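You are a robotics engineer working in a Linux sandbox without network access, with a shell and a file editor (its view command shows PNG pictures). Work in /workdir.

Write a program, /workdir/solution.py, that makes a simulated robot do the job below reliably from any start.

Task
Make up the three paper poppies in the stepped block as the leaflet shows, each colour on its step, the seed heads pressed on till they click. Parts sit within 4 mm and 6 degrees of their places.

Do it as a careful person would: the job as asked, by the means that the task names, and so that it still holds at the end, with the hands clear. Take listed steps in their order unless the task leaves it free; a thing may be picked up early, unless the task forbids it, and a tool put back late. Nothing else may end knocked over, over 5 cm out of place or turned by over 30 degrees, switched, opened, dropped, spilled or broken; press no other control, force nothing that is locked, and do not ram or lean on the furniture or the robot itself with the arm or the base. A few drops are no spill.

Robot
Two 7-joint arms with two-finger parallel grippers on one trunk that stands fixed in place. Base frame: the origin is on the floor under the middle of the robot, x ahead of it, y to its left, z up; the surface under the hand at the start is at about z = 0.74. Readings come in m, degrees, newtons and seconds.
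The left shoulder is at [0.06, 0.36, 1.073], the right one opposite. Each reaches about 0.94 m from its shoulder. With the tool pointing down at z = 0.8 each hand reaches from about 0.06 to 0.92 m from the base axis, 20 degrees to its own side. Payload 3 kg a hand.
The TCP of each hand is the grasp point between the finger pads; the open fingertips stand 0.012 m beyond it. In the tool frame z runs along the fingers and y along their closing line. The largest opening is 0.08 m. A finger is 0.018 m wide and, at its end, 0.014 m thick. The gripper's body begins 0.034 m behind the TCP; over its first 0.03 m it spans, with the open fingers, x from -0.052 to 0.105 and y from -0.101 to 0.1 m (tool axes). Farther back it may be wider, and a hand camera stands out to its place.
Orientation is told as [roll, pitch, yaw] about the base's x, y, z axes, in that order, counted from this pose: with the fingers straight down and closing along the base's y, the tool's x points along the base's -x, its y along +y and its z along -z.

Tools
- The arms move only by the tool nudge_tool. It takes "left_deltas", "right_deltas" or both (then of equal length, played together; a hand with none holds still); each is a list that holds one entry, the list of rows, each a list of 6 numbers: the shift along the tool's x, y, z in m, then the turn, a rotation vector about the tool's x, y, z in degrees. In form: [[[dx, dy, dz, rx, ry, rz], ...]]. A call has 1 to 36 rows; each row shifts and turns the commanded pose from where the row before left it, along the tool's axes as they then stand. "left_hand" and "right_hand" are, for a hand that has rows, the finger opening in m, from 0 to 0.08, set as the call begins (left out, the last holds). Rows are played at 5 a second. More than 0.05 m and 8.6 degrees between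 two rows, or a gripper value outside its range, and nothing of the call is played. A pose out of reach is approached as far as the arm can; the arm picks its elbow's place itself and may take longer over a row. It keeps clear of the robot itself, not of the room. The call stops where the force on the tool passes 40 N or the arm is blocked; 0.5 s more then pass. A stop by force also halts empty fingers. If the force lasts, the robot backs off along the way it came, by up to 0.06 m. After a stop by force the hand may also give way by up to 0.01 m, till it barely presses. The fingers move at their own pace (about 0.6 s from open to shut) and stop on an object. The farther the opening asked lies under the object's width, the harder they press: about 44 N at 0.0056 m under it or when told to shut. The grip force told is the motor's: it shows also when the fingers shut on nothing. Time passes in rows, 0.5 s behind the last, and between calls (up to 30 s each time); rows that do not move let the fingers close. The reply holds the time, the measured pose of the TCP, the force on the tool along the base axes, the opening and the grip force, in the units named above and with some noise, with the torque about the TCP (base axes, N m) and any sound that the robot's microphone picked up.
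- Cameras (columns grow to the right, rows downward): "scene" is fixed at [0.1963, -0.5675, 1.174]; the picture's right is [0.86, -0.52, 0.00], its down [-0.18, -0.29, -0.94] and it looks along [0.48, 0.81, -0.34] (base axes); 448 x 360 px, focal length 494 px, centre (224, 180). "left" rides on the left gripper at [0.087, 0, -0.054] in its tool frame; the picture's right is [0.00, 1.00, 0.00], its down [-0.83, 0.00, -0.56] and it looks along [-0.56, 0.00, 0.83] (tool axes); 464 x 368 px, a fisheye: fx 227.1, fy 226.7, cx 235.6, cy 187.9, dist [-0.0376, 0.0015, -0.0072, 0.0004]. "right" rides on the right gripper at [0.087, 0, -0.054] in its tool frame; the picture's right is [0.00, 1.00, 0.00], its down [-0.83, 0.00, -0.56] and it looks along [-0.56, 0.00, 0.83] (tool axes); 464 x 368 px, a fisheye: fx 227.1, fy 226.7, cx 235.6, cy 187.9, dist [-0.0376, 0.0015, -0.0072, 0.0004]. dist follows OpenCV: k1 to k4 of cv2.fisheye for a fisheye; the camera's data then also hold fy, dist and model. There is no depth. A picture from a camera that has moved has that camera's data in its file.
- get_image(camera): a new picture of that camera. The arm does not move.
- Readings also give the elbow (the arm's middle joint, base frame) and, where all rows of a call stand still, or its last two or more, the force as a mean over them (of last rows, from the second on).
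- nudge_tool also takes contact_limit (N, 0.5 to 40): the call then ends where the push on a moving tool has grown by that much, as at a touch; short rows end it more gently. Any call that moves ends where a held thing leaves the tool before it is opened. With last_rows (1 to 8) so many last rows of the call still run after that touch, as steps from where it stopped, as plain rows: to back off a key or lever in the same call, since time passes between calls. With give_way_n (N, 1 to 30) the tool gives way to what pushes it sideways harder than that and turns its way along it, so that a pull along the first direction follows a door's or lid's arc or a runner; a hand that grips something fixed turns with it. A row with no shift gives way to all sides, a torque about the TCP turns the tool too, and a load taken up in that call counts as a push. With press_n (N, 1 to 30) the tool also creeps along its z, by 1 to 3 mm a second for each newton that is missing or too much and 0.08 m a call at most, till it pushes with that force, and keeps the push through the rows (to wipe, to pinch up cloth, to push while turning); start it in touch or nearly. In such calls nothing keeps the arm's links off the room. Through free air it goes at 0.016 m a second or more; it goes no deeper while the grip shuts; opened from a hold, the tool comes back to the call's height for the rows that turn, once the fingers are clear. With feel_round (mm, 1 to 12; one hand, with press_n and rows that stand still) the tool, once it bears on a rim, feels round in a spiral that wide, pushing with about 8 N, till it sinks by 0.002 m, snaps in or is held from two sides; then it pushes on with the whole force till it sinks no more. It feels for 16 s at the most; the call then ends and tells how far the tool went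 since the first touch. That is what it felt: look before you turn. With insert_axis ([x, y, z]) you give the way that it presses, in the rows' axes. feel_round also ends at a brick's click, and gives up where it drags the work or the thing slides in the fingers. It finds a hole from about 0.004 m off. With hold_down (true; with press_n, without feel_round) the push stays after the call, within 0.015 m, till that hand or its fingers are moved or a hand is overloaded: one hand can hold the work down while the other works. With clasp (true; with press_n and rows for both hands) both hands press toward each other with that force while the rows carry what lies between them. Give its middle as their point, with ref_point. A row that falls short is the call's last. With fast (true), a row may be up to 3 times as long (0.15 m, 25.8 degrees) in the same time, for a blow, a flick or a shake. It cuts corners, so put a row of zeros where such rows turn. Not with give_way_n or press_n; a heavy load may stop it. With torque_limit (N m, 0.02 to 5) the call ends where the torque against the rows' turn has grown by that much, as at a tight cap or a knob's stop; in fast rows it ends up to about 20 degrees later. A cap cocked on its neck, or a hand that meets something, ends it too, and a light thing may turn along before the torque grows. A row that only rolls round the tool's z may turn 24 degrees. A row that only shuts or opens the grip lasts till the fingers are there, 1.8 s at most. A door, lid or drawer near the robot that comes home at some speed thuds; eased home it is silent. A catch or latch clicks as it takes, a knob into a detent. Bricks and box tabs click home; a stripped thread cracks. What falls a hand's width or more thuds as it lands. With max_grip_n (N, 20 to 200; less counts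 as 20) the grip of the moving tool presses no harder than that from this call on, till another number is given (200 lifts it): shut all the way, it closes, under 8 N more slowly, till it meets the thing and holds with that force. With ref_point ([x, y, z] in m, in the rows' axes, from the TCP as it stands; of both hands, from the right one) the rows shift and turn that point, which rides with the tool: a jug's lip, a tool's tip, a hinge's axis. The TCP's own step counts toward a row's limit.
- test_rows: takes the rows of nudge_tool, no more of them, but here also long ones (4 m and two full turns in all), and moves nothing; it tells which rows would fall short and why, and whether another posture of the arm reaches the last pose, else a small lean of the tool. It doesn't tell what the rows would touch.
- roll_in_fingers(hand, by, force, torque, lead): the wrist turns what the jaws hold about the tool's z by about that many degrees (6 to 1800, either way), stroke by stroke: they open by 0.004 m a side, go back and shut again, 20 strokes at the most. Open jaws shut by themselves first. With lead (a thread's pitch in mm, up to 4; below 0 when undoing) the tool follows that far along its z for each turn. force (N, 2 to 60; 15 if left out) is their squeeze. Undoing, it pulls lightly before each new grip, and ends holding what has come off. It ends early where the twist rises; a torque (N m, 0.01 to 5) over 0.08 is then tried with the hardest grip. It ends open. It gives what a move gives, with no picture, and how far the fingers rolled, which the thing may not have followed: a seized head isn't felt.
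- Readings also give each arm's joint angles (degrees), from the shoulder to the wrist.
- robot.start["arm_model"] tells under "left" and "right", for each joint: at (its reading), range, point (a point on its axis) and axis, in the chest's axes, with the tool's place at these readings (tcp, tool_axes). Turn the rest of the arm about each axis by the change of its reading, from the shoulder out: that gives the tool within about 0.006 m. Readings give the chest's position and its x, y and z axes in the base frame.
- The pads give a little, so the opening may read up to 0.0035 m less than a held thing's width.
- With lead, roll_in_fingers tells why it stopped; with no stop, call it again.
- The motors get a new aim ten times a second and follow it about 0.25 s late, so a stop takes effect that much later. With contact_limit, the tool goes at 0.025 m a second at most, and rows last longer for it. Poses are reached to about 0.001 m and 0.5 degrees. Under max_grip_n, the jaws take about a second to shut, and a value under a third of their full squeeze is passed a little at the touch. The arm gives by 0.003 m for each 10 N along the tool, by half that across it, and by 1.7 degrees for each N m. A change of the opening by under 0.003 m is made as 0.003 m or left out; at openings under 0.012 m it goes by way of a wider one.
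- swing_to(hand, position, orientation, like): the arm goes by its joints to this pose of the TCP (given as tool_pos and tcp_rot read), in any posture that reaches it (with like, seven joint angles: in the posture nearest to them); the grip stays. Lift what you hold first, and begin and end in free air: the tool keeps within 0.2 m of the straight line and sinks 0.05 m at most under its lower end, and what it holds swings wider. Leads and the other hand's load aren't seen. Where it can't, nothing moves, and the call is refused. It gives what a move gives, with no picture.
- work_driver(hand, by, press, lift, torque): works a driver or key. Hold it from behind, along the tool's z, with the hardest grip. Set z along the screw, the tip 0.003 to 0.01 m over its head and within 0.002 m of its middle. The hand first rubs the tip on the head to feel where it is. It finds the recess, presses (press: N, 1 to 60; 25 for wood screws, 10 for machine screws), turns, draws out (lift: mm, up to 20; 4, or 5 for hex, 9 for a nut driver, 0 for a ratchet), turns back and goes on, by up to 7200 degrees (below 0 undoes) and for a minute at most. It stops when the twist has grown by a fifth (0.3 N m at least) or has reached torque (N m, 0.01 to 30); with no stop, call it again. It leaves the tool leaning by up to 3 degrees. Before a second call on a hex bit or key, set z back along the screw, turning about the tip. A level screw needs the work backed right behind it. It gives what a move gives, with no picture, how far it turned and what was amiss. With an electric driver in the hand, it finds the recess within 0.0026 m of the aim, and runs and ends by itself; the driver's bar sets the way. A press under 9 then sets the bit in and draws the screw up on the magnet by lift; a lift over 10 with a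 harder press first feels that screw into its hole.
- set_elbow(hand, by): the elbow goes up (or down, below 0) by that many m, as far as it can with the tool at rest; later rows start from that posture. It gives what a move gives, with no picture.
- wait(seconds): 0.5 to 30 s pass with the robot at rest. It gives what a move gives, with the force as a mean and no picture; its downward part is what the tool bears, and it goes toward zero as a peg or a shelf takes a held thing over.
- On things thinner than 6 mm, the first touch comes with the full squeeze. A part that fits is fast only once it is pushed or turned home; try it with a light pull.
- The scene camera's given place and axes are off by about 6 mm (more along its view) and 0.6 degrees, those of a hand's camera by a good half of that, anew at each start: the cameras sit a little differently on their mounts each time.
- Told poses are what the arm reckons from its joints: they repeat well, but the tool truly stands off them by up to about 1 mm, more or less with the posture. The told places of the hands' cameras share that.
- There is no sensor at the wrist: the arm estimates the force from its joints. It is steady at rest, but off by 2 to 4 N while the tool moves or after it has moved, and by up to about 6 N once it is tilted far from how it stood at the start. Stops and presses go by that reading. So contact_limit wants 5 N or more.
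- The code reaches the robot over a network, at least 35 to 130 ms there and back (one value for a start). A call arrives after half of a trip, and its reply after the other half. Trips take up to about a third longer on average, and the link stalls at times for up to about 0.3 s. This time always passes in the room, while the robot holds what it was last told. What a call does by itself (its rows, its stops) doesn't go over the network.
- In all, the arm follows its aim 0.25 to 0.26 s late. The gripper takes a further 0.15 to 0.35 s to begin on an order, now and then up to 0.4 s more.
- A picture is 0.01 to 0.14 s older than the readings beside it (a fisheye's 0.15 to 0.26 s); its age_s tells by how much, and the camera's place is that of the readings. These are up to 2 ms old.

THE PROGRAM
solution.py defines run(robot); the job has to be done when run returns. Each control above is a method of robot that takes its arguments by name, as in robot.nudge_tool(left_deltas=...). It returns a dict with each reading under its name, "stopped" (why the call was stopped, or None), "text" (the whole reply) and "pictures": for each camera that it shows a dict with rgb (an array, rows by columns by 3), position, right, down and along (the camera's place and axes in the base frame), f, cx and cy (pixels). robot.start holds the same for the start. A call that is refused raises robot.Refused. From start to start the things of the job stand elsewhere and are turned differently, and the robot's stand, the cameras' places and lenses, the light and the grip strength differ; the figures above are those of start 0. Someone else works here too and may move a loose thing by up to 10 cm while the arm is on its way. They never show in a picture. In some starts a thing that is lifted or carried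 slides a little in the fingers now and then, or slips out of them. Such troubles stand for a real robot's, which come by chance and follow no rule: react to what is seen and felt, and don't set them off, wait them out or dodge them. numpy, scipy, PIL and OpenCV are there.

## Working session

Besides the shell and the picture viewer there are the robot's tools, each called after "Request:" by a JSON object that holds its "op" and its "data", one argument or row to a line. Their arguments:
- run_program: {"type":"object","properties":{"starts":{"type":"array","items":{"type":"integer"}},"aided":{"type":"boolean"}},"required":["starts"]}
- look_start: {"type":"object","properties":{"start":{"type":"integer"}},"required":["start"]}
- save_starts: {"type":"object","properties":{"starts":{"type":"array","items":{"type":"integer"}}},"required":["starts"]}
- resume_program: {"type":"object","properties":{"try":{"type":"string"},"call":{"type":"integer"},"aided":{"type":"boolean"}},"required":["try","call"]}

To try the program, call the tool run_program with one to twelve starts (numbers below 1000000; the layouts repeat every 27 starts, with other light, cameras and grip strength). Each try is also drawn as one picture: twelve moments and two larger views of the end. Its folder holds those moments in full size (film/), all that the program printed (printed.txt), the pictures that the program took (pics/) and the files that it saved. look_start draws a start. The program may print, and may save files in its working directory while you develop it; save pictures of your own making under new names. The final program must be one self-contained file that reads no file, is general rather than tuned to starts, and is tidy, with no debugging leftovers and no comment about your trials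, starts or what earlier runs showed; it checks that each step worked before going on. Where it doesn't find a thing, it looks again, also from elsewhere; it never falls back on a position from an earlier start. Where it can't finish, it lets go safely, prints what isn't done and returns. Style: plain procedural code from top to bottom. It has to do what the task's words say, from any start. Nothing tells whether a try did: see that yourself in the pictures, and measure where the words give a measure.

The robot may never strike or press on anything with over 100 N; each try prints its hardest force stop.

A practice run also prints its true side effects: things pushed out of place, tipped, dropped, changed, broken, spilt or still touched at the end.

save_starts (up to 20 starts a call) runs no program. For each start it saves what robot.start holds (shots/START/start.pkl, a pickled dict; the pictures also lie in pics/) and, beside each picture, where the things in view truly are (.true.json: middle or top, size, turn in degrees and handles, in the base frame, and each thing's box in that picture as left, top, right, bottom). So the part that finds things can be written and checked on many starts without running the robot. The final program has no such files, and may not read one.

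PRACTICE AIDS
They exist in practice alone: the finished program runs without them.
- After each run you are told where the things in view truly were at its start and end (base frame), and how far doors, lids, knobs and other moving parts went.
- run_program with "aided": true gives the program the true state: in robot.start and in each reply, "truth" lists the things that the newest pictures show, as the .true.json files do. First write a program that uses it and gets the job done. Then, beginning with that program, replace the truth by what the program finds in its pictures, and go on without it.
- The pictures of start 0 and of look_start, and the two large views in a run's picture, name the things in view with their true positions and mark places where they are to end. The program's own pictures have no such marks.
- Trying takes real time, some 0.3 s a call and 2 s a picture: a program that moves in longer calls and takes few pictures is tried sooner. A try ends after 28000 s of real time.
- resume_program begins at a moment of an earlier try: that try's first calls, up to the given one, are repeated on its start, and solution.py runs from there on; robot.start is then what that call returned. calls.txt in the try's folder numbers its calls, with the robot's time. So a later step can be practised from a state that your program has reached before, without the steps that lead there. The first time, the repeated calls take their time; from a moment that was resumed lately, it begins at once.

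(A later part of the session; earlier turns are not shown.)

```bash
cd /workdir && ls && wc -l dev/*.py && cat dev/p1.py dev/p2.py
```

```text
dev
mk.sh
pics
runs
shots
solution.py
start0
tmp
   37 dev/cam.py
   68 dev/dbg.py
   32 dev/e1.py
   11 dev/e10.py
   25 dev/e11.py
   18 dev/e12.py
   33 dev/e13.py
   28 dev/e14.py
   27 dev/e15.py
   32 dev/e16.py
   38 dev/e2.py
   26 dev/e3.py
   68 dev/e4.py
   44 dev/e5.py
    9 dev/e6.py
   12 dev/e7.py
   32 dev/e8.py
    9 dev/e9.py
   57 dev/lib0.py
  116 dev/p1.py
  237 dev/p2.py
  146 dev/p3.py
  234 dev/p4.py
  513 dev/p5.py
 1852 total
"""Makes up three paper poppies in the stepped block.

Things are found with the hand cameras, by fitting their outlines to the pictures.
Poses are 4 x 4 matrices; a part's own z runs up its axis from its foot.
"""
from collections import Counter

import cv2
import numpy as np
from scipy.spatial.transform import Rotation

MM = 0.001
TABLE = 0.74
UP = np.array([0.0, 0.0, 1.0])


# ---------------------------------------------------------------- geometry

def frame(position=(0, 0, 0), rotation=np.eye(3)):
    pose = np.eye(4)
    pose[:3, :3], pose[:3, 3] = rotation, position
    return pose


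def turn(axes, degrees):
    return Rotation.from_euler(axes, degrees, degrees=True).as_matrix()


def carry(pose, points):
    return np.asarray(points, float) @ pose[:3, :3].T + pose[:3, 3]


def shifted(pose, by):
    return frame(pose[:3, 3] + by, pose[:3, :3])


def unit(vectors):
    return vectors / (np.linalg.norm(vectors, axis=-1, keepdims=True) + 1e-12)


def heading(vector):
    return np.degrees(np.arctan2(vector[1], vector[0]))


def angle(a, b):
    return np.degrees(np.arccos(np.clip(unit(a) @ unit(b), -1, 1)))


def apart(a, b):
    """Level distance between two poses."""
    return np.linalg.norm(a[:2, 3] - b[:2, 3])


def tool_axes(yaw, pitch=0):
    """Fingers down at pitch 0; a positive pitch raises the camera's side."""
    return turn('xyz', [0, pitch, yaw]) @ np.diag([-1.0, 1.0, -1.0])


# ---------------------------------------------------------------- shapes: lists of (convex piece, colour)

def lathe(*profile):
    """Points of a turned body, from (radius, height) pairs in mm."""
    a = np.radians(np.arange(0, 360, 15))
    return np.vstack([np.c_[r * np.cos(a), r * np.sin(a), np.full(len(a), z)] for r, z in profile]) * MM


def box(xs, ys, zs):
    return np.array([(x, y, z) for x in xs for y in ys for z in zs], float) * MM


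def cup_shape(colour, petals, rim, top, belly):
    along = np.linspace(-1, 1, 9)
    a, radius = np.pi / petals * along, rim - 0.06 * rim * along ** 2 + 0.3 * along
    edge = np.c_[radius * np.cos(a), radius * np.sin(a), top - 3.9 * along ** 2 - along] * MM
    petal = np.vstack([edge, lathe((11, 0), *belly)])
    return [(petal @ turn('z', 360 / petals * k), colour) for k in range(petals)] + [(lathe((2.6, 8)), 'hole')]


def pad_shape(opening):
    half = opening / MM / 2
    pad = np.vstack([box((-9, 9), (half + 0.8, half + 9.3), (-4.8,)), box((-9, 9), (half, half + 9.4), (10.1,)),
                     box((-6.5, 6.5), (half,), (1.5, 6))])
    return [(pad, 'dark'), (pad * [1, -1, 1], 'dark')]


def finger_pieces(opening):
    half = opening / MM / 2
    bend = box((-9, 9), (half + 8, half + 15), (-5,))
    knee = box((-10, 10), (half + 20, half + 28), (-18,))
    tip = np.vstack([box((-9, 9), (half, half + 14), (11,)), box((-9, 9), (half, half + 15), (-5,))])
    finger = [tip, np.vstack([bend, knee]), np.vstack([knee, box((-13, 13), (half + 14, half + 32), (-34,))])]
    return finger + [piece * [1, -1, 1] for piece in finger]


CAMERA = frame((0.0867, 0, -0.0536), turn('y', -34.22) @ turn('z', 90))
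PALM = [box((-20, 20), (y, y + 20), (-34, -45)) for y in range(-100, 100, 20)]
COLOURS = ('orange', 'yellow', 'pink')
STEP_TOPS = (54, 42, 30)
HOLES = np.array([(94 * (k - 1), 0, top) for k, top in enumerate(STEP_TOPS)]) * MM
LEAF = np.array([(x, side * y, z) for side in (1, -1) for x, y, z in
                 ((8, 3.4, 4.2), (26, 11.4, 13.4), (32, 10.4, 15.9), (38, 5.8, 18.4), (42.8, 0, 19.8))]) * MM
SHAPES = {
    'block': [(box((-141, 94 * k - 47), (-35.8, 35.8), (0, top)), 'grey') for k, top in enumerate(STEP_TOPS)]
             + [(lathe((4.7, 0)) + hole, 'hole') for hole in HOLES],
    'rack': [(box((-82, 82), (-24, 24), (0, 26)), None)],
    'stem': [(lathe((3.8, 0), (4.3, 0.5), (4.3, 112)), 'green'), (lathe((4.3, 43.5), (7.5, 48), (7.5, 50)), 'green'),
             (lathe((2.5, 112), (2.5, 137)), None)],
    'collar': [(lathe((9, 0), (9, 19.8)), 'green'), (LEAF, 'green'), (LEAF * [-1, 1, 1], 'green'),
               (lathe((4.8, 19.8)), 'hole')],
    'head': [(lathe((8.5, 0.2), (10, 9), (10.6, 18.4)), 'dark'),
             (lathe((8.8, 18.4), (8.7, 22), (8.3, 27), (7.6, 30.6)), 'pale')],
    **{'large ' + colour: cup_shape(colour, 5, 41.3, 29, ((24, 7), (34, 16))) for colour in COLOURS},
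    **{'small ' + colour: cup_shape(colour, 4, 28.3, 27, ((21, 7), (24.5, 16))) for colour in COLOURS},
}


# ---------------------------------------------------------------- pictures

def project(view, points):
    """Pixels of world points in a fisheye view."""
    x, y, z = np.moveaxis((points - view['pose'][:3, 3]) @ view['pose'][:3, :3], -1, 0)
    r = np.hypot(x, y) + 1e-9
    t = np.minimum(np.arctan2(r, z), 1.4)
    scale = t * np.polyval([*view['dist'][::-1], 1], t * t) / r
    return np.stack([view['cx'] + view['f'] * x * scale, view['cy'] + view['fy'] * y * scale], -1)


def sample(image, pixels, nearest=False):
    pixels = pixels.astype(np.float32)
    return cv2.remap(image, pixels[..., 0], pixels[..., 1], cv2.INTER_NEAREST if nearest else cv2.INTER_LINEAR)


def chroma(rgb):
    r, g, b = np.moveaxis(rgb / rgb.sum(-1, keepdims=True), -1, 0)
    return (r - g) / 2 ** 0.5, (r + g - 2 * b) / 6 ** 0.5


def colour_masks(rgb):
    """Masks by colour, of a picture that is scaled to make the table white."""
    x, y = chroma(rgb + 0.01)
    strength, hue = np.hypot(x, y), np.degrees(np.arctan2(y, x))
    light = rgb.mean(-1)
    masks = {
        'green': (strength > 0.075) & ((hue > 135) | (hue < -165)),
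        'orange': (strength > 0.17) & (hue > 40) & (hue < 71),
        'yellow': (strength > 0.11) & (hue >= 71) & (hue < 105),
        'pink': (strength > 0.11) & (hue > -40) & (hue < 10),
        'pale': (x < -0.027) & (x > -0.1) & (abs(y) < 0.045),
        'table': (abs(x) < 0.03) & (abs(y) < 0.045) & (light > 0.5),
    }
    around = [cv2.morphologyEx(light, cv2.MORPH_CLOSE, np.ones((n, n), np.uint8)) for n in (21, 51)]
    masks['hole'] = light < 0.75 * around[0]
    masks['dark'] = (light < 0.6 * around[1]) & (strength < 0.2) & ~masks['green'] & ((y < -0.03) | (light < 0.3))
    masks['grey'] = (y < -0.045) & (abs(x + 0.02) < 0.05) & ~masks['dark']
    masks['table'] = cv2.erode((masks['table'] & ~masks['hole']).astype(np.uint8), np.ones((5, 5), np.uint8))
    return {name: mask.astype(np.uint8) for name, mask in masks.items()}


def make_view(picture, pose, wood):
    """A picture made ready for fitting; pose is the camera's, wood the table's colour in that camera."""
    view = {key: picture[key] for key in ('f', 'fy', 'cx', 'cy', 'dist')}
    view['pose'] = pose
    rgb = cv2.GaussianBlur(picture['rgb'].astype(np.float32), (0, 0), 0.8)
    rows, columns = np.indices(rgb.shape[:2])
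    view['open'] = ((np.hypot(columns - view['cx'], rows - view['cy']) < view['f'] * 0.97)
                    & (rows > 1) & (rows < rgb.shape[0] - 2)).astype(np.uint8)
    on_table = (np.hypot(*chroma(rgb / wood + 0.01)) < 0.04) & (view['open'] > 0)
    view['rgb'] = rgb / np.median(rgb[on_table], 0) if on_table.sum() > 5000 else rgb / wood
    view.update(colour_masks(view['rgb']))
    return view


def hide(view, pieces, pose):
    """The view without what these convex pieces cover."""
    mask = view['open'].copy()
    for piece in pieces:
        hull = cv2.convexHull(project(view, carry(pose, piece)).round().astype(np.int32))
        cv2.fillConvexPoly(mask, hull, 0)
        cv2.polylines(mask, [hull], True, 0, 5)
    return {**view, 'open': mask}


def hide_things(view, things):
    for thing in things:
        view = hide(view, [points for points, _ in SHAPES[thing['kind']]], thing['pose'])
    return view


def outline(shape, pose, view):
    """Points on a thing's outline as the camera sees it, their outward normals and their colours."""
    eye = view['pose'][:3, 3]
    pieces = [(carry(pose, points), colour) for points, colour in shape]
    axis = unit(np.vstack([points for points, _ in pieces]).mean(0) - eye)
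    across = unit(np.cross(axis, view['pose'][:3, 1]))
    basis = np.array([across, np.cross(axis, across)]).T

    def flat(points):
        return view['f'] * ((points - eye) @ basis) / np.maximum((points - eye) @ axis, 0.01)[:, None]

    hulls = []
    for points, _ in pieces:
        ring = points[cv2.convexHull(flat(points).astype(np.float32), returnPoints=False)[:, 0]]
        hulls.append((ring, unit(np.cross(np.roll(ring, -1, 0) - ring, ring - eye))))
    found = []
    for k, (ring, normals) in enumerate(hulls):
        ring = np.vstack([ring, ring[:1]])
        run = np.r_[0, np.cumsum(np.linalg.norm(np.diff(flat(ring), axis=0), axis=1))]
        at = np.linspace(0, run[-1], int(np.clip(run[-1] / 2, 12, 200)), endpoint=False)
        points = np.stack([np.interp(at, run, ring[:, i]) for i in range(3)], 1)
        free = np.full(len(at), pieces[k][1] is not None)
        for j, (_, sides) in enumerate(hulls):
            if j != k and 'hole' not in (pieces[j][1], pieces[k][1]):
                free &= (unit(points - eye) @ sides.T).max(1) > (1e-4 if j < k else -1e-4)
        found.append((points[free], normals[np.searchsorted(run, at[free], 'right') - 1],
                      np.full(free.sum(), pieces[k][1], object)))
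    return [np.concatenate(column) for column in zip(*found)]


def edges(shape, pose, view, reach):
    """How many pixels outward the picture's edge lies from each visible outline point (nan: none in reach)."""
    points, normals, colours = outline(shape, pose, view)
    seen = sample(view['open'], project(view, points[None]), True)[0] > 0 if len(points) else []
    points, normals, colours = points[seen], normals[seen], colours[seen]
    pixel = np.linalg.norm(points - view['pose'][:3, 3], axis=1) / view['f']
    if not len(points):
        return points, normals, pixel, np.zeros(0)
    steps = np.arange(-reach - 2.25, reach + 2.5, 0.5)
    lines = project(view, points[:, None] + (normals * pixel[:, None])[:, None] * steps[:, None])
    inside = np.zeros(lines.shape[:2], bool)
    for colour in set(colours):
        inside[colours == colour] = sample(view[colour], lines[colours == colour], True)
    middles = steps[:-1] + 0.25
    leaves = inside[:, :-1] & ~inside[:, 1:] & (abs(middles) <= reach) & (sample(view['open'], lines, True)[:, 1:] > 0)
    offset = middles[np.where(leaves, abs(middles), 99).argmin(1)]
    sharpness = (np.diff(sample(view['rgb'], lines), axis=1) ** 2).sum(-1) ** 2 + 1e-12
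    for _ in range(3):
        weight = sharpness * np.exp(-0.5 * ((middles - offset[:, None]) / 1.3) ** 2)
        offset = weight @ middles / weight.sum(1)
    return points, normals / pixel[:, None], pixel, np.where(leaves.any(1), offset, np.nan)


def fit(shape, guess, views, shift, twist, about=None, reach=8):
    """Moves a guessed pose till the thing's outline lies on the pictures' edges.

    shift (mm) and twist (degrees) tell how unsure the guess is, along the axes and round the origin of `about`.
    Returns the pose and the share of the visible outline that matches.
    """
    if not views:
        return guess, 0
    about = frame(guess[:3, 3]) if about is None else about
    doubt = np.r_[np.ones(3) * shift * MM, np.radians(np.ones(3) * twist)] + 1e-7
    change, pose = np.zeros(6), guess
    for span in (reach, reach, reach, reach / 2, reach / 2, 3, 3, 2.5, 2.5):
        points, normals, _, offset = map(np.concatenate, zip(*(edges(shape, pose, view, max(span, 2.5))
                                                               for view in views)))
        good = np.isfinite(offset)
        slope = np.hstack([normals @ about[:3, :3],
                           np.cross(points - about[:3, 3], normals) @ about[:3, :3]])[good] * doubt
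        step = np.zeros(6)
        for _ in range(3):
            weight = 1 / (1 + ((offset[good] - slope @ step) / max(span / 3, 0.8)) ** 2) ** 2
            step = np.linalg.solve((slope.T * weight) @ slope + np.eye(6), (slope.T * weight) @ offset[good] - change)
        change += step
        motion = change * doubt
        pose = about @ frame(motion[:3], Rotation.from_rotvec(motion[3:]).as_matrix()) @ np.linalg.inv(about) @ guess
    return pose, (abs(offset[good]) < 1.5).sum() / max(len(offset), 15)


def best_fit(shape, guesses, views, shift, twist, **options):
    return max((fit(shape, guess, views, shift, twist, **options) for guess in guesses), key=lambda found: found[1])


def camera_mount(pictures, wood):
    """Where a hand's camera truly sits on the tool, from where the open finger pads show."""
    views = [make_view(picture, CAMERA, wood) for picture in pictures]
    about = frame(CAMERA[:3, 3])
    guesses = [frame(CAMERA[:3, :3] @ [x, y, 0]) for x in (-0.004, 0.004) for y in (-0.004, 0.004)]
    pads, _ = best_fit(pad_shape(0.08), guesses, views[:2], 4, 0.1, about=about, reach=16)
    pads, match = fit(pad_shape(0.08), pads, views, 4, 0.1, about=about, reach=4)
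    return np.linalg.inv(pads) @ CAMERA, match


# ---------------------------------------------------------------- finding things

CELL = 0.003
GRID = np.stack(np.meshgrid(np.arange(0.2, 1.1, CELL), np.arange(-0.5, 0.9, CELL), indexing='ij'), -1)


def from_above(views, colour, height):
    """For each cell of a level plane: the share of the views, nearer ones first, that show the colour there."""
    points = np.dstack([GRID, np.full(GRID.shape[:2], TABLE + height)])
    total, weights = 0, 1e-6
    for view in views:
        pixels = project(view, points)
        weight = sample(view['open'], pixels, True) / ((points - view['pose'][:3, 3]) ** 2).sum(-1) ** 2
        total, weights = total + weight * sample(view[colour], pixels, True), weights + weight
    return total / weights


def patches(mask, least, most):
    """Middle and long direction of each patch of the grid whose area in square cm lies in this range."""
    count, labels, stats, _ = cv2.connectedComponentsWithStats(mask.astype(np.uint8))
    for k in range(1, count):
        if least <= stats[k, cv2.CC_STAT_AREA] * (100 * CELL) ** 2 <= most:
            cells = GRID[labels == k]
            yield cells.mean(0), heading(np.linalg.svd(cells - cells.mean(0), full_matrices=False)[2][0])


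def nearest_views(views, pose, count=3):
    showing = [view for view in views if sample(view['open'], project(view, pose[None, None, :3, 3]), True).any()]
    return sorted(showing, key=lambda view: np.linalg.norm(view['pose'][:3, 3] - pose[:3, 3]))[:count]


def middle(kind, pose):
    return carry(pose, [0, 0, 0.0155 if kind == 'head' else 0])


def fit_resting(kind, guess, views, reach=8):
    """Fits a thing that rests on the table, or a stem in the rack: it can only be shifted along it and turned."""
    if kind == 'stem':
        return fit(SHAPES[kind], guess, views, np.array([4, 4, 0.5]), np.array([0.5, 0.5, 0]), reach=reach)
    return fit(SHAPES[kind], guess, views, np.array([6, 6, 0.3]), np.array([0, 0, 25]),
               about=frame(middle(kind, guess)), reach=reach)


def resting_guesses(kind, place, direction):
    if kind == 'stem':
        return [frame([*place, TABLE + 0.006])]
    if kind == 'head':
        return [frame([*place, TABLE + 0.009], turn('yz', [90, direction + yaw])) @ frame([0, 0, -0.0155])
                for yaw in range(0, 360, 60)]
    yaws = {'block': (0, 180), 'collar': (0,)}.get(kind, (0, 24, 48))
    return [frame([*place, TABLE], turn('z', direction + yaw)) for yaw in yaws]


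def detect(kind, views, known=()):
    """All things of a kind that these views show at rest, as (pose, match), the best match first.

    They are looked for where their colour shows, and at the known poses.
    """
    colour, heights, least, most = {
        'block': ('grey', [0.03], 120, 420), 'stem': ('green', np.arange(0.035, 0.116, 0.016), 0.05, 6),
        'collar': ('green', [0.012], 3, 40), 'head': ('pale', [0.012], 0.5, 9),
        'large': (kind[6:], [0.02], 25, 110), 'small': (kind[6:], [0.018], 8, 45)}[kind.split()[0]]
    shown = np.mean([from_above(views, colour, height) for height in heights], 0) > 0.53
    found = []
    for guesses in [[pose] for pose in known] + [resting_guesses(kind, *patch) for patch in patches(shown, least, most)]:
        near = nearest_views(views, shifted(guesses[0], UP * np.mean(heights)))
        best = max((fit_resting(kind, guess, near, 6) for guess in guesses), key=lambda tried: tried[1])
        found.append(fit_resting(kind, best[0], near, 6))
    return sorted(found, key=lambda thing: -thing[1])
```

```bash
cd /workdir && cat dev/p3.py dev/p4.py
```

```text
# ---------------------------------------------------------------- moving and looking

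SIDE = {'left': 1, 'right': -1}
OTHER = {'left': 'right', 'right': 'left'}
CRUISE = 1.03
STILL = [[0.0] * 6]


class Trouble(Exception):
    """A step did not go as planned."""


def shoulder(hand):
    return np.array([0.06, 0.36 * SIDE[hand], 1.073])


def tool(job, hand):
    return frame(job['reply'][hand + '_tool_pos'], turn('xyz', job['reply'][hand + '_tcp_rot']) @ tool_axes(0))


def opening_of(job, hand):
    return job['reply'][hand + '_opening']


def bearing(hand, pose):
    return heading(pose[:3, 3] - shoulder(hand))


def wrist_turn(hand, pose):
    """Degrees by which the wrist is turned from the middle of its range."""
    return (heading(pose[:3, 1]) - bearing(hand, pose) + 45 * SIDE[hand] + 90) % 360 - 180


def rows_through(hand, poses, step=0.045):
    """Rows along straight lines through these poses, turning the way round that the wrist can go."""
    path = poses[:1]
    for start, goal in zip(poses, poses[1:]):
        spin = wrist_turn(hand, goal) + bearing(hand, goal) - wrist_turn(hand, start) - bearing(hand, start)
        lean = Rotation.from_matrix((turn('z', spin) @ start[:3, :3]).T @ goal[:3, :3]).as_rotvec(degrees=True)
        shift = goal[:3, 3] - start[:3, 3]
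        count = int(max(np.linalg.norm(shift) / step, (abs(spin) + np.linalg.norm(lean)) / 8)) + 1
        for t in np.arange(1, count + 1) / count:
            leaning = Rotation.from_rotvec(t * lean, degrees=True).as_matrix()
            path.append(frame(start[:3, 3] + t * shift, turn('z', t * spin) @ start[:3, :3] @ leaning))
    steps = [np.linalg.inv(a) @ b for a, b in zip(path, path[1:])]
    return [[*map(float, s[:3, 3]), *map(float, Rotation.from_matrix(s[:3, :3]).as_rotvec(degrees=True))]
            for s in steps]


def play(job, hand, rows, opening=None, **options):
    """Plays rows; returns why they were stopped, if they were."""
    if opening is not None:
        options[hand + '_hand'] = opening
    for first in range(0, len(rows), 36):
        job['reply'] = job['robot'].nudge_tool(**{hand + '_deltas': [rows[first:first + 36]]}, **options)
        job['heard'] += [line for line in job['reply']['text'].splitlines() if line.startswith('heard')]
        if job['reply']['stopped']:
            break
    return job['reply']['stopped']


def set_fingers(job, hand, opening, force=20):
    play(job, hand, STILL * 7, opening, max_grip_n=force)
    return opening_of(job, hand)


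def head_for(job, hand, poses, step, **options):
    """Goes through these poses; returns why it was stopped, and how far from the last it ended.

    Rows count from the commanded pose, which is not told: it is reckoned between the goal and the measured pose.
    """
    stopped = play(job, hand, rows_through(hand, [job['aim'][hand], *poses], step) + STILL, **options)
    goal, reached = poses[-1], tool(job, hand)
    miss = reached[:3, 3] - goal[:3, 3]
    twist = Rotation.from_matrix(reached[:3, :3] @ goal[:3, :3].T).as_rotvec()
    if stopped or np.linalg.norm(miss) > 0.004 or np.linalg.norm(twist) > 0.03:
        job['aim'][hand] = reached
    else:
        job['aim'][hand] = frame(goal[:3, 3] + 0.4 * miss, Rotation.from_rotvec(0.4 * twist).as_matrix() @ goal[:3, :3])
    return stopped, np.linalg.norm(miss)


def move(job, hand, *poses, step=0.045, **options):
    """Moves through free air."""
    stopped, miss = head_for(job, hand, poses, step, **options)
    if stopped or miss > 0.015:
        raise Trouble(f'the {hand} hand did not get there: {stopped or "out of reach"}')
    return miss


def settle(job, hand, goal):
    for _ in range(4):
        if move(job, hand, goal, step=0.01) < 0.8 * MM:
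            break


def feel_to(job, hand, goal):
    """Moves slowly till a touch, and returns how far from the goal that is. A stop that does not recur was none."""
    last = np.inf
    for limit in (6, 5, 5, 5):
        stopped, miss = head_for(job, hand, [goal], 0.004, contact_limit=limit)
        if not stopped or miss < 0.002 or last - miss < 0.002 or 'as much as was asked' not in stopped:
            break
        last = miss
        head_for(job, hand, [tool(job, hand) @ frame([0, 0, -0.001])], 0.004)
    return miss


def aloft(pose):
    return shifted(pose, UP * max(CRUISE - pose[2, 3], 0))


def travel(job, hand, goal, **options):
    """Goes up, over and down, and keeps the elbow up."""
    move(job, hand, aloft(job['aim'][hand]), aloft(goal), **options)
    if abs(job['reply'][hand + '_joint angles'][2]) > 20:
        job['reply'] = job['robot'].set_elbow(hand=hand, by=0.2)
    if goal[2, 3] < CRUISE:
        move(job, hand, goal, **({'contact_limit': 12} if crowding(job, hand, goal, 0.03) > 0.3 else {'step': 0.03}))


def park(job, hand):
    rest = frame((0.42, 0.5 * SIDE[hand], 1.05), tool_axes(0))
    if apart(tool(job, hand), rest) > 0.02:
        travel(job, hand, rest)


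def in_reach(job, hand, pose):
    rows = rows_through(hand, [tool(job, hand), aloft(tool(job, hand)), aloft(pose), pose], 1)
    return len(rows) > 36 or 'every row is in reach' in job['robot'].test_rows(**{hand + '_deltas': [rows]})


def snapshot(job, hand):
    return job['robot'].get_image(camera=hand)['pictures'][hand]


def view_of(job, hand, picture, pose, opening):
    view = make_view(picture, pose @ job['mount'][hand], job['wood'][hand])
    view['tool'] = pose
    return hide(view, finger_pieces(opening) + PALM, pose)


def look(job, hand):
    return view_of(job, hand, snapshot(job, hand), tool(job, hand), opening_of(job, hand))


# ---------------------------------------------------------------- planning

# Heights of the part's foot over the stem's foot: where it meets its guide, where the fit gets tight,
# where it is let go and where it ends. Play: how far off it may be there.
# Openings: to come over the part, to grip it, the range read while holding it, to let it go on the stem.
PARTS = {
    'stem': dict(meets=0.024, tight=0.024, let_go=0.0005, seat=0, play=0.0012, spins=range(0, 360, 15),
                 grip=0.106, force=40, free=0.022, shut=0, holding=(0.005, 0.0095), loose=0.022),
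    'collar': dict(meets=0.137, tight=0.112, let_go=0.090, seat=0.050, play=0.0009, spins=(0, 180),
                   grip=0.014, force=20, free=0.032, shut=0, holding=(0.012, 0.020), loose=0.028),
    'large': dict(meets=0.137, tight=0.137, let_go=0.113, seat=0.112, play=0.002, spins=range(36, 360, 72),
                  grip=0.026, force=20, free=0.026, shut=0.0395, holding=(0.033, 0.0385), loose=0.026),
    'small': dict(meets=0.137, tight=0.137, let_go=0.125, seat=0.120, play=0.002, spins=range(0, 360, 90),
                  grip=0.024, force=20, free=0.072, shut=0, holding=(0.042, 0.056), loose=0.058),
    'head': dict(meets=0.137, tight=0.137, let_go=0.131, seat=0.128, play=0.0015, spins=range(0, 360, 15),
                 grip=0.0045, force=25, free=0.044, shut=0, holding=(0.014, 0.033), loose=0.022),
}
LEAF_YAWS = (35, -53, 20)
HEAD_TO_PRESS = frame((0, 0, 0.0305), tool_axes(0))
MARGINS = (1, 2, 4, 7)
ENOUGH, AMPLE = -5, 2.5


def facts(kind):
    return PARTS[kind.split()[0]]


def cloud(xs, ys, zs):
    return box(*(np.linspace(a, b, int(abs(b - a) / 9) + 2) for a, b in (xs, ys, zs)))


BODY = np.vstack([cloud((-21, 21), (-102, 102), (-34, -60)), cloud((-30, 30), (-102, 102), (-75, -105)),
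                  cloud((-52, -30), (-18, 18), (-40, -77)), cloud((80, 105), (-15, 15), (-45, -75)),
                  cloud((30, 100), (-12, 12), (-80, -90)), cloud((-15, 15), (-100, 90), (-145, -145)),
                  lathe(*((45, -z) for z in range(105, 200, 12)))])


def hand_points(opening):
    half = opening / MM / 2
    finger = np.vstack([cloud((-9, 9), (half, half + 14), (12, -5)), cloud((-10, 10), (half + 15, half + 22), (-11, -11)),
                        cloud((-12, 12), (half + 20, half + 30), (-18, -34))])
    return np.vstack([finger, finger * [1, -1, 1], BODY])


def forearm(hand, pose):
    """Points under the wrist and the forearm, and how much farther the arm could stretch."""
    wrist = carry(pose, [0, 0, -0.207])
    back = shoulder(hand) - wrist
    joint = wrist + 0.088 * unit(back - (back @ pose[:3, 2]) * pose[:3, 2])
    span = np.linalg.norm(shoulder(hand) - joint)
    along = min((0.393 ** 2 + span ** 2 - 0.327 ** 2) / (2 * span), 0.393)
    elbow = joint + unit(shoulder(hand) - joint) * along + UP * (0.393 ** 2 - along ** 2) ** 0.5
    axis = np.vstack([np.linspace(wrist, joint, 5), np.linspace(joint, (joint + elbow) / 2, 9)])
    return (axis[:, None] + lathe((50, -25), (25, -52))).reshape(-1, 3), 0.719 - span


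def cells(points):
    index = np.rint((points[..., :2] - GRID[0, 0]) / CELL).astype(np.int32)
    return np.clip(index, 0, np.array(GRID.shape[:2], np.int32) - 1)


def widened(heights, by):
    return cv2.dilate(heights, cv2.getStructuringElement(cv2.MORPH_ELLIPSE, (2 * by + 1, 2 * by + 1)))


def relief(things):
    """Height of these things over the table, for each cell."""
    heights = np.zeros(GRID.shape[:2], np.float32)
    for thing in things:
        for points, _ in SHAPES[thing['kind']]:
            points = carry(thing['pose'], points)
            hull = cv2.convexHull(cells(points)[:, ::-1].copy())
            heights = np.maximum(heights, cv2.fillConvexPoly(0 * heights, hull, points[:, 2].max() - TABLE))
    return heights


def unknown_things(views, known):
    """Heights up to which something else may stand: no view sees the table through there."""
    layers = np.cumprod([from_above(views, 'table', z) == 0 for z in np.arange(0.04, 0.26, 0.04)], 0).sum(0)
    layers[(widened(relief(known), 7) > 0) | (GRID[..., 0] < 0.36)] = 0
    heights = np.where(layers > 0, 0.04 * layers + 0.02, 0).astype(np.float32)
    return [widened(heights, by) for by in (2, 6, 11)]


def surroundings(things):
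    """The relief of these things, grown by each of the margins."""
    heights = relief(things)
    return [widened(heights + (heights > 0) * np.float32(by * 1.7 * MM), by) for by in MARGINS]


def spots(hand, pose, opening):
    """Heights and cells of points all over the hand and the forearm."""
    points = np.vstack([carry(pose, hand_points(opening)), forearm(hand, pose)[0]])
    return points[:, 2] - TABLE, tuple(cells(points).T)


def crowding(job, hand, pose, opening):
    """0 where the hand is far from all unknown things, more the deeper it comes among them."""
    height, at = spots(hand, pose, opening)
    return sum((height < level[at]).mean() ** 0.5 for level in job['unknown'])


def rate(job, hand, pose, opening, around):
    """How good a pose of the hand is: 4 with room all round, less where it is tight or awkward."""
    slack = min(forearm(hand, pose)[1], forearm(hand, aloft(pose))[1] + 0.004)
    twist = abs(wrist_turn(hand, pose))
    if slack < 0.002 or twist > 150 or carry(pose, BODY)[:, 2].min() < TABLE + 0.005:
        return -np.inf
    height, at = spots(hand, pose, opening)
    room = sum((height > level[at]).all() for level in around)
    if not room:
        return -np.inf
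    return (room - 4 * crowding(job, hand, pose, opening) - angle(pose[:3, 2], -UP) / 40 - (twist / 150) ** 4
            - 0.004 / slack)


def seat_of(job, kind, step, height='seat', spin=0):
    """A part's pose on the stem of a step."""
    yaw = spin + (LEAF_YAWS[step] if kind == 'collar' else 0)
    return job['block'] @ frame(HOLES[step] + UP * (facts(kind)[height] - PARTS['stem']['meets']), turn('z', yaw))


def flower(job, step, kinds):
    return [{'kind': kind, 'pose': seat_of(job, kind, step)} for kind in kinds]


def recipe(step):
    return ['stem', 'collar', 'large ' + COLOURS[step], 'small ' + COLOURS[step], 'head']


def things_there(job, but_part=None, but_step=None, finished=False):
    """What stands on the table now, or at worst once the flowers are finished."""
    things = [{'kind': 'block', 'pose': job['block']}, *job['fixtures']]
    things += [part for part in job['loose'] if part is not but_part and not (finished and part['kind'] == 'stem')]
    for step in range(3):
        if step != but_step:
            things += flower(job, step, recipe(step) if finished else job['built'][step])
    return things


def grasps(part, for_building):
    """(tool pose, drawback) for the ways to grip a part; only some of them hold it as building needs."""
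    kind, pose = part['kind'], part['pose']
    point, pitches = carry(pose, UP * facts(kind)['grip']), (0, 12, -12, 22, -22, 30, -30, 38, 45)
    yaws = np.arange(0, 360, 15)
    if kind == 'collar':
        yaws = heading(pose[:3, 0]) + np.array([0, 180, 15, 195, -15, 165])
    if kind == 'collar' and not for_building:
        for yaw in (45, 70, 90, 110, 135, 225, 250, 270, 290, 315):
            yield frame(point + UP * 0.013, tool_axes(heading(pose[:3, 0]) + yaw)), 2
    if kind == 'head' and for_building:
        yaws = [heading(pose[:3, 2])]
    elif kind == 'head':
        point = middle(kind, pose)
        yaws = heading(pose[:3, 2]) + np.array([0, 20, -20, 90, 100, 80, 180, 200, 160, 270, 280, 260])
    if kind.startswith('large') or (for_building and kind != 'stem'):
        pitches = (0,)
    for pitch in pitches:
        lowest = TABLE + 0.002 + 0.012 * np.cos(np.radians(pitch)) + 0.009 * np.sin(np.radians(abs(pitch)))
        for yaw in yaws:
            pose = frame(point, tool_axes(yaw, pitch)) @ frame([0, 0, -0.005])
            yield shifted(pose, UP * max(lowest - pose[2, 3], 0)), 0


def picker(job, kind):
    """The builder takes parts up itself, but a head is handed to it, so that it holds the head by the top."""
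    return OTHER[job['builder']] if kind == 'head' else job['builder']


def rated_grasps(job, part, around, for_building):
    """(rating, hand, tool pose) for the grasps that can be made, the best first."""
    hands = [picker(job, part['kind'])] if for_building else SIDE
    rated = [(rate(job, hand, pose, facts(part['kind'])['free'], around) - drawback, hand, pose)
             for hand in hands for pose, drawback in grasps(part, for_building)]
    return sorted((grasp for grasp in rated if grasp[0] > ENOUGH), key=lambda grasp: -grasp[0])


def best_rating(job, part, around, for_building):
    return max([-np.inf] + [grasp[0] for grasp in rated_grasps(job, part, around, for_building)])


def best_spin(job, kind, step, held, around):
    """(rating, spin) for the best way round to put on a part that sits at `held` in the builder's hand."""
    return max((rate(job, job['builder'], seat_of(job, kind, step, 'let_go', spin) @ np.linalg.inv(held),
                     facts(kind)['loose'], around), spin) for spin in facts(kind)['spins'])


def building_grasps(job, part, step):
    """The grasps of a part, rated by how well it can be taken up and put on."""
    rated = rated_grasps(job, part, surroundings(things_there(job, part)), True)[:16]
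    if part['kind'] == 'head':
        return rated
    around = surroundings(things_there(job, part, step))
    rated = [(rating - 4 + best_spin(job, part['kind'], step, np.linalg.inv(pose) @ part['pose'], around)[0], hand, pose)
             for rating, hand, pose in rated]
    return sorted((grasp for grasp in rated if grasp[0] > -np.inf), key=lambda grasp: -grasp[0])


def should_move(job, part, its_turn):
    """Whether a part is better moved to a free spot now than taken up where it lies at its turn."""
    later = surroundings(things_there(job, part, finished=not its_turn))
    staying = best_rating(job, part, later, True)
    if part['kind'] == 'stem' or staying >= AMPLE:
        return False
    moving = best_rating(job, part, surroundings(things_there(job, part)), False)
    return moving > staying + 0.7 and (moving >= AMPLE or moving >= best_rating(job, part, later, False))


def free_spot(job, hand, part, held):
    """A tool pose that sets a held part down where it is easily taken up for building."""
    kind, resting = part['kind'], part['pose']
    now, later = (surroundings(things_there(job, part, finished=finished)) for finished in (False, True))
    taken = (later[0] > 0) | (now[0] > 0) | (job['unknown'][0] > 0) | ~job['bare']
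    space = cv2.distanceTransform((~taken).astype(np.uint8), cv2.DIST_L2, 5) * CELL
    far = np.maximum(*(np.linalg.norm(GRID - shoulder(h)[:2], axis=-1) for h in (hand, picker(job, kind))))
    way = np.linalg.norm(GRID - resting[:2, 3], axis=-1)
    worth = np.where((far < 0.75) & (GRID[..., 0] > 0.36) & (space > 0.05), np.minimum(space, 0.09) - 0.03 * way, -1)
    options = []
    for cell in np.argsort(-worth[::8, ::8], axis=None)[:25]:
        place = GRID[::8, ::8].reshape(-1, 2)[cell]
        for yaw in range(0, 360, 45):
            centre = middle(kind, resting)
            pose = frame([*place, centre[2]], turn('z', yaw)) @ frame(-centre) @ resting
            rating = rate(job, hand, pose @ np.linalg.inv(held), facts(kind)['free'], now)
            if rating > ENOUGH:
                rating = min(rating, best_rating(job, {'kind': kind, 'pose': pose}, later, True))
                options.append((rating, pose @ np.linalg.inv(held)))
        if any(rating > 3.3 for rating, _ in options):
            break
    if not options:
        raise Trouble(f'there is no free spot for the {kind}')
    return max(options, key=lambda option: option[0])[1]
```

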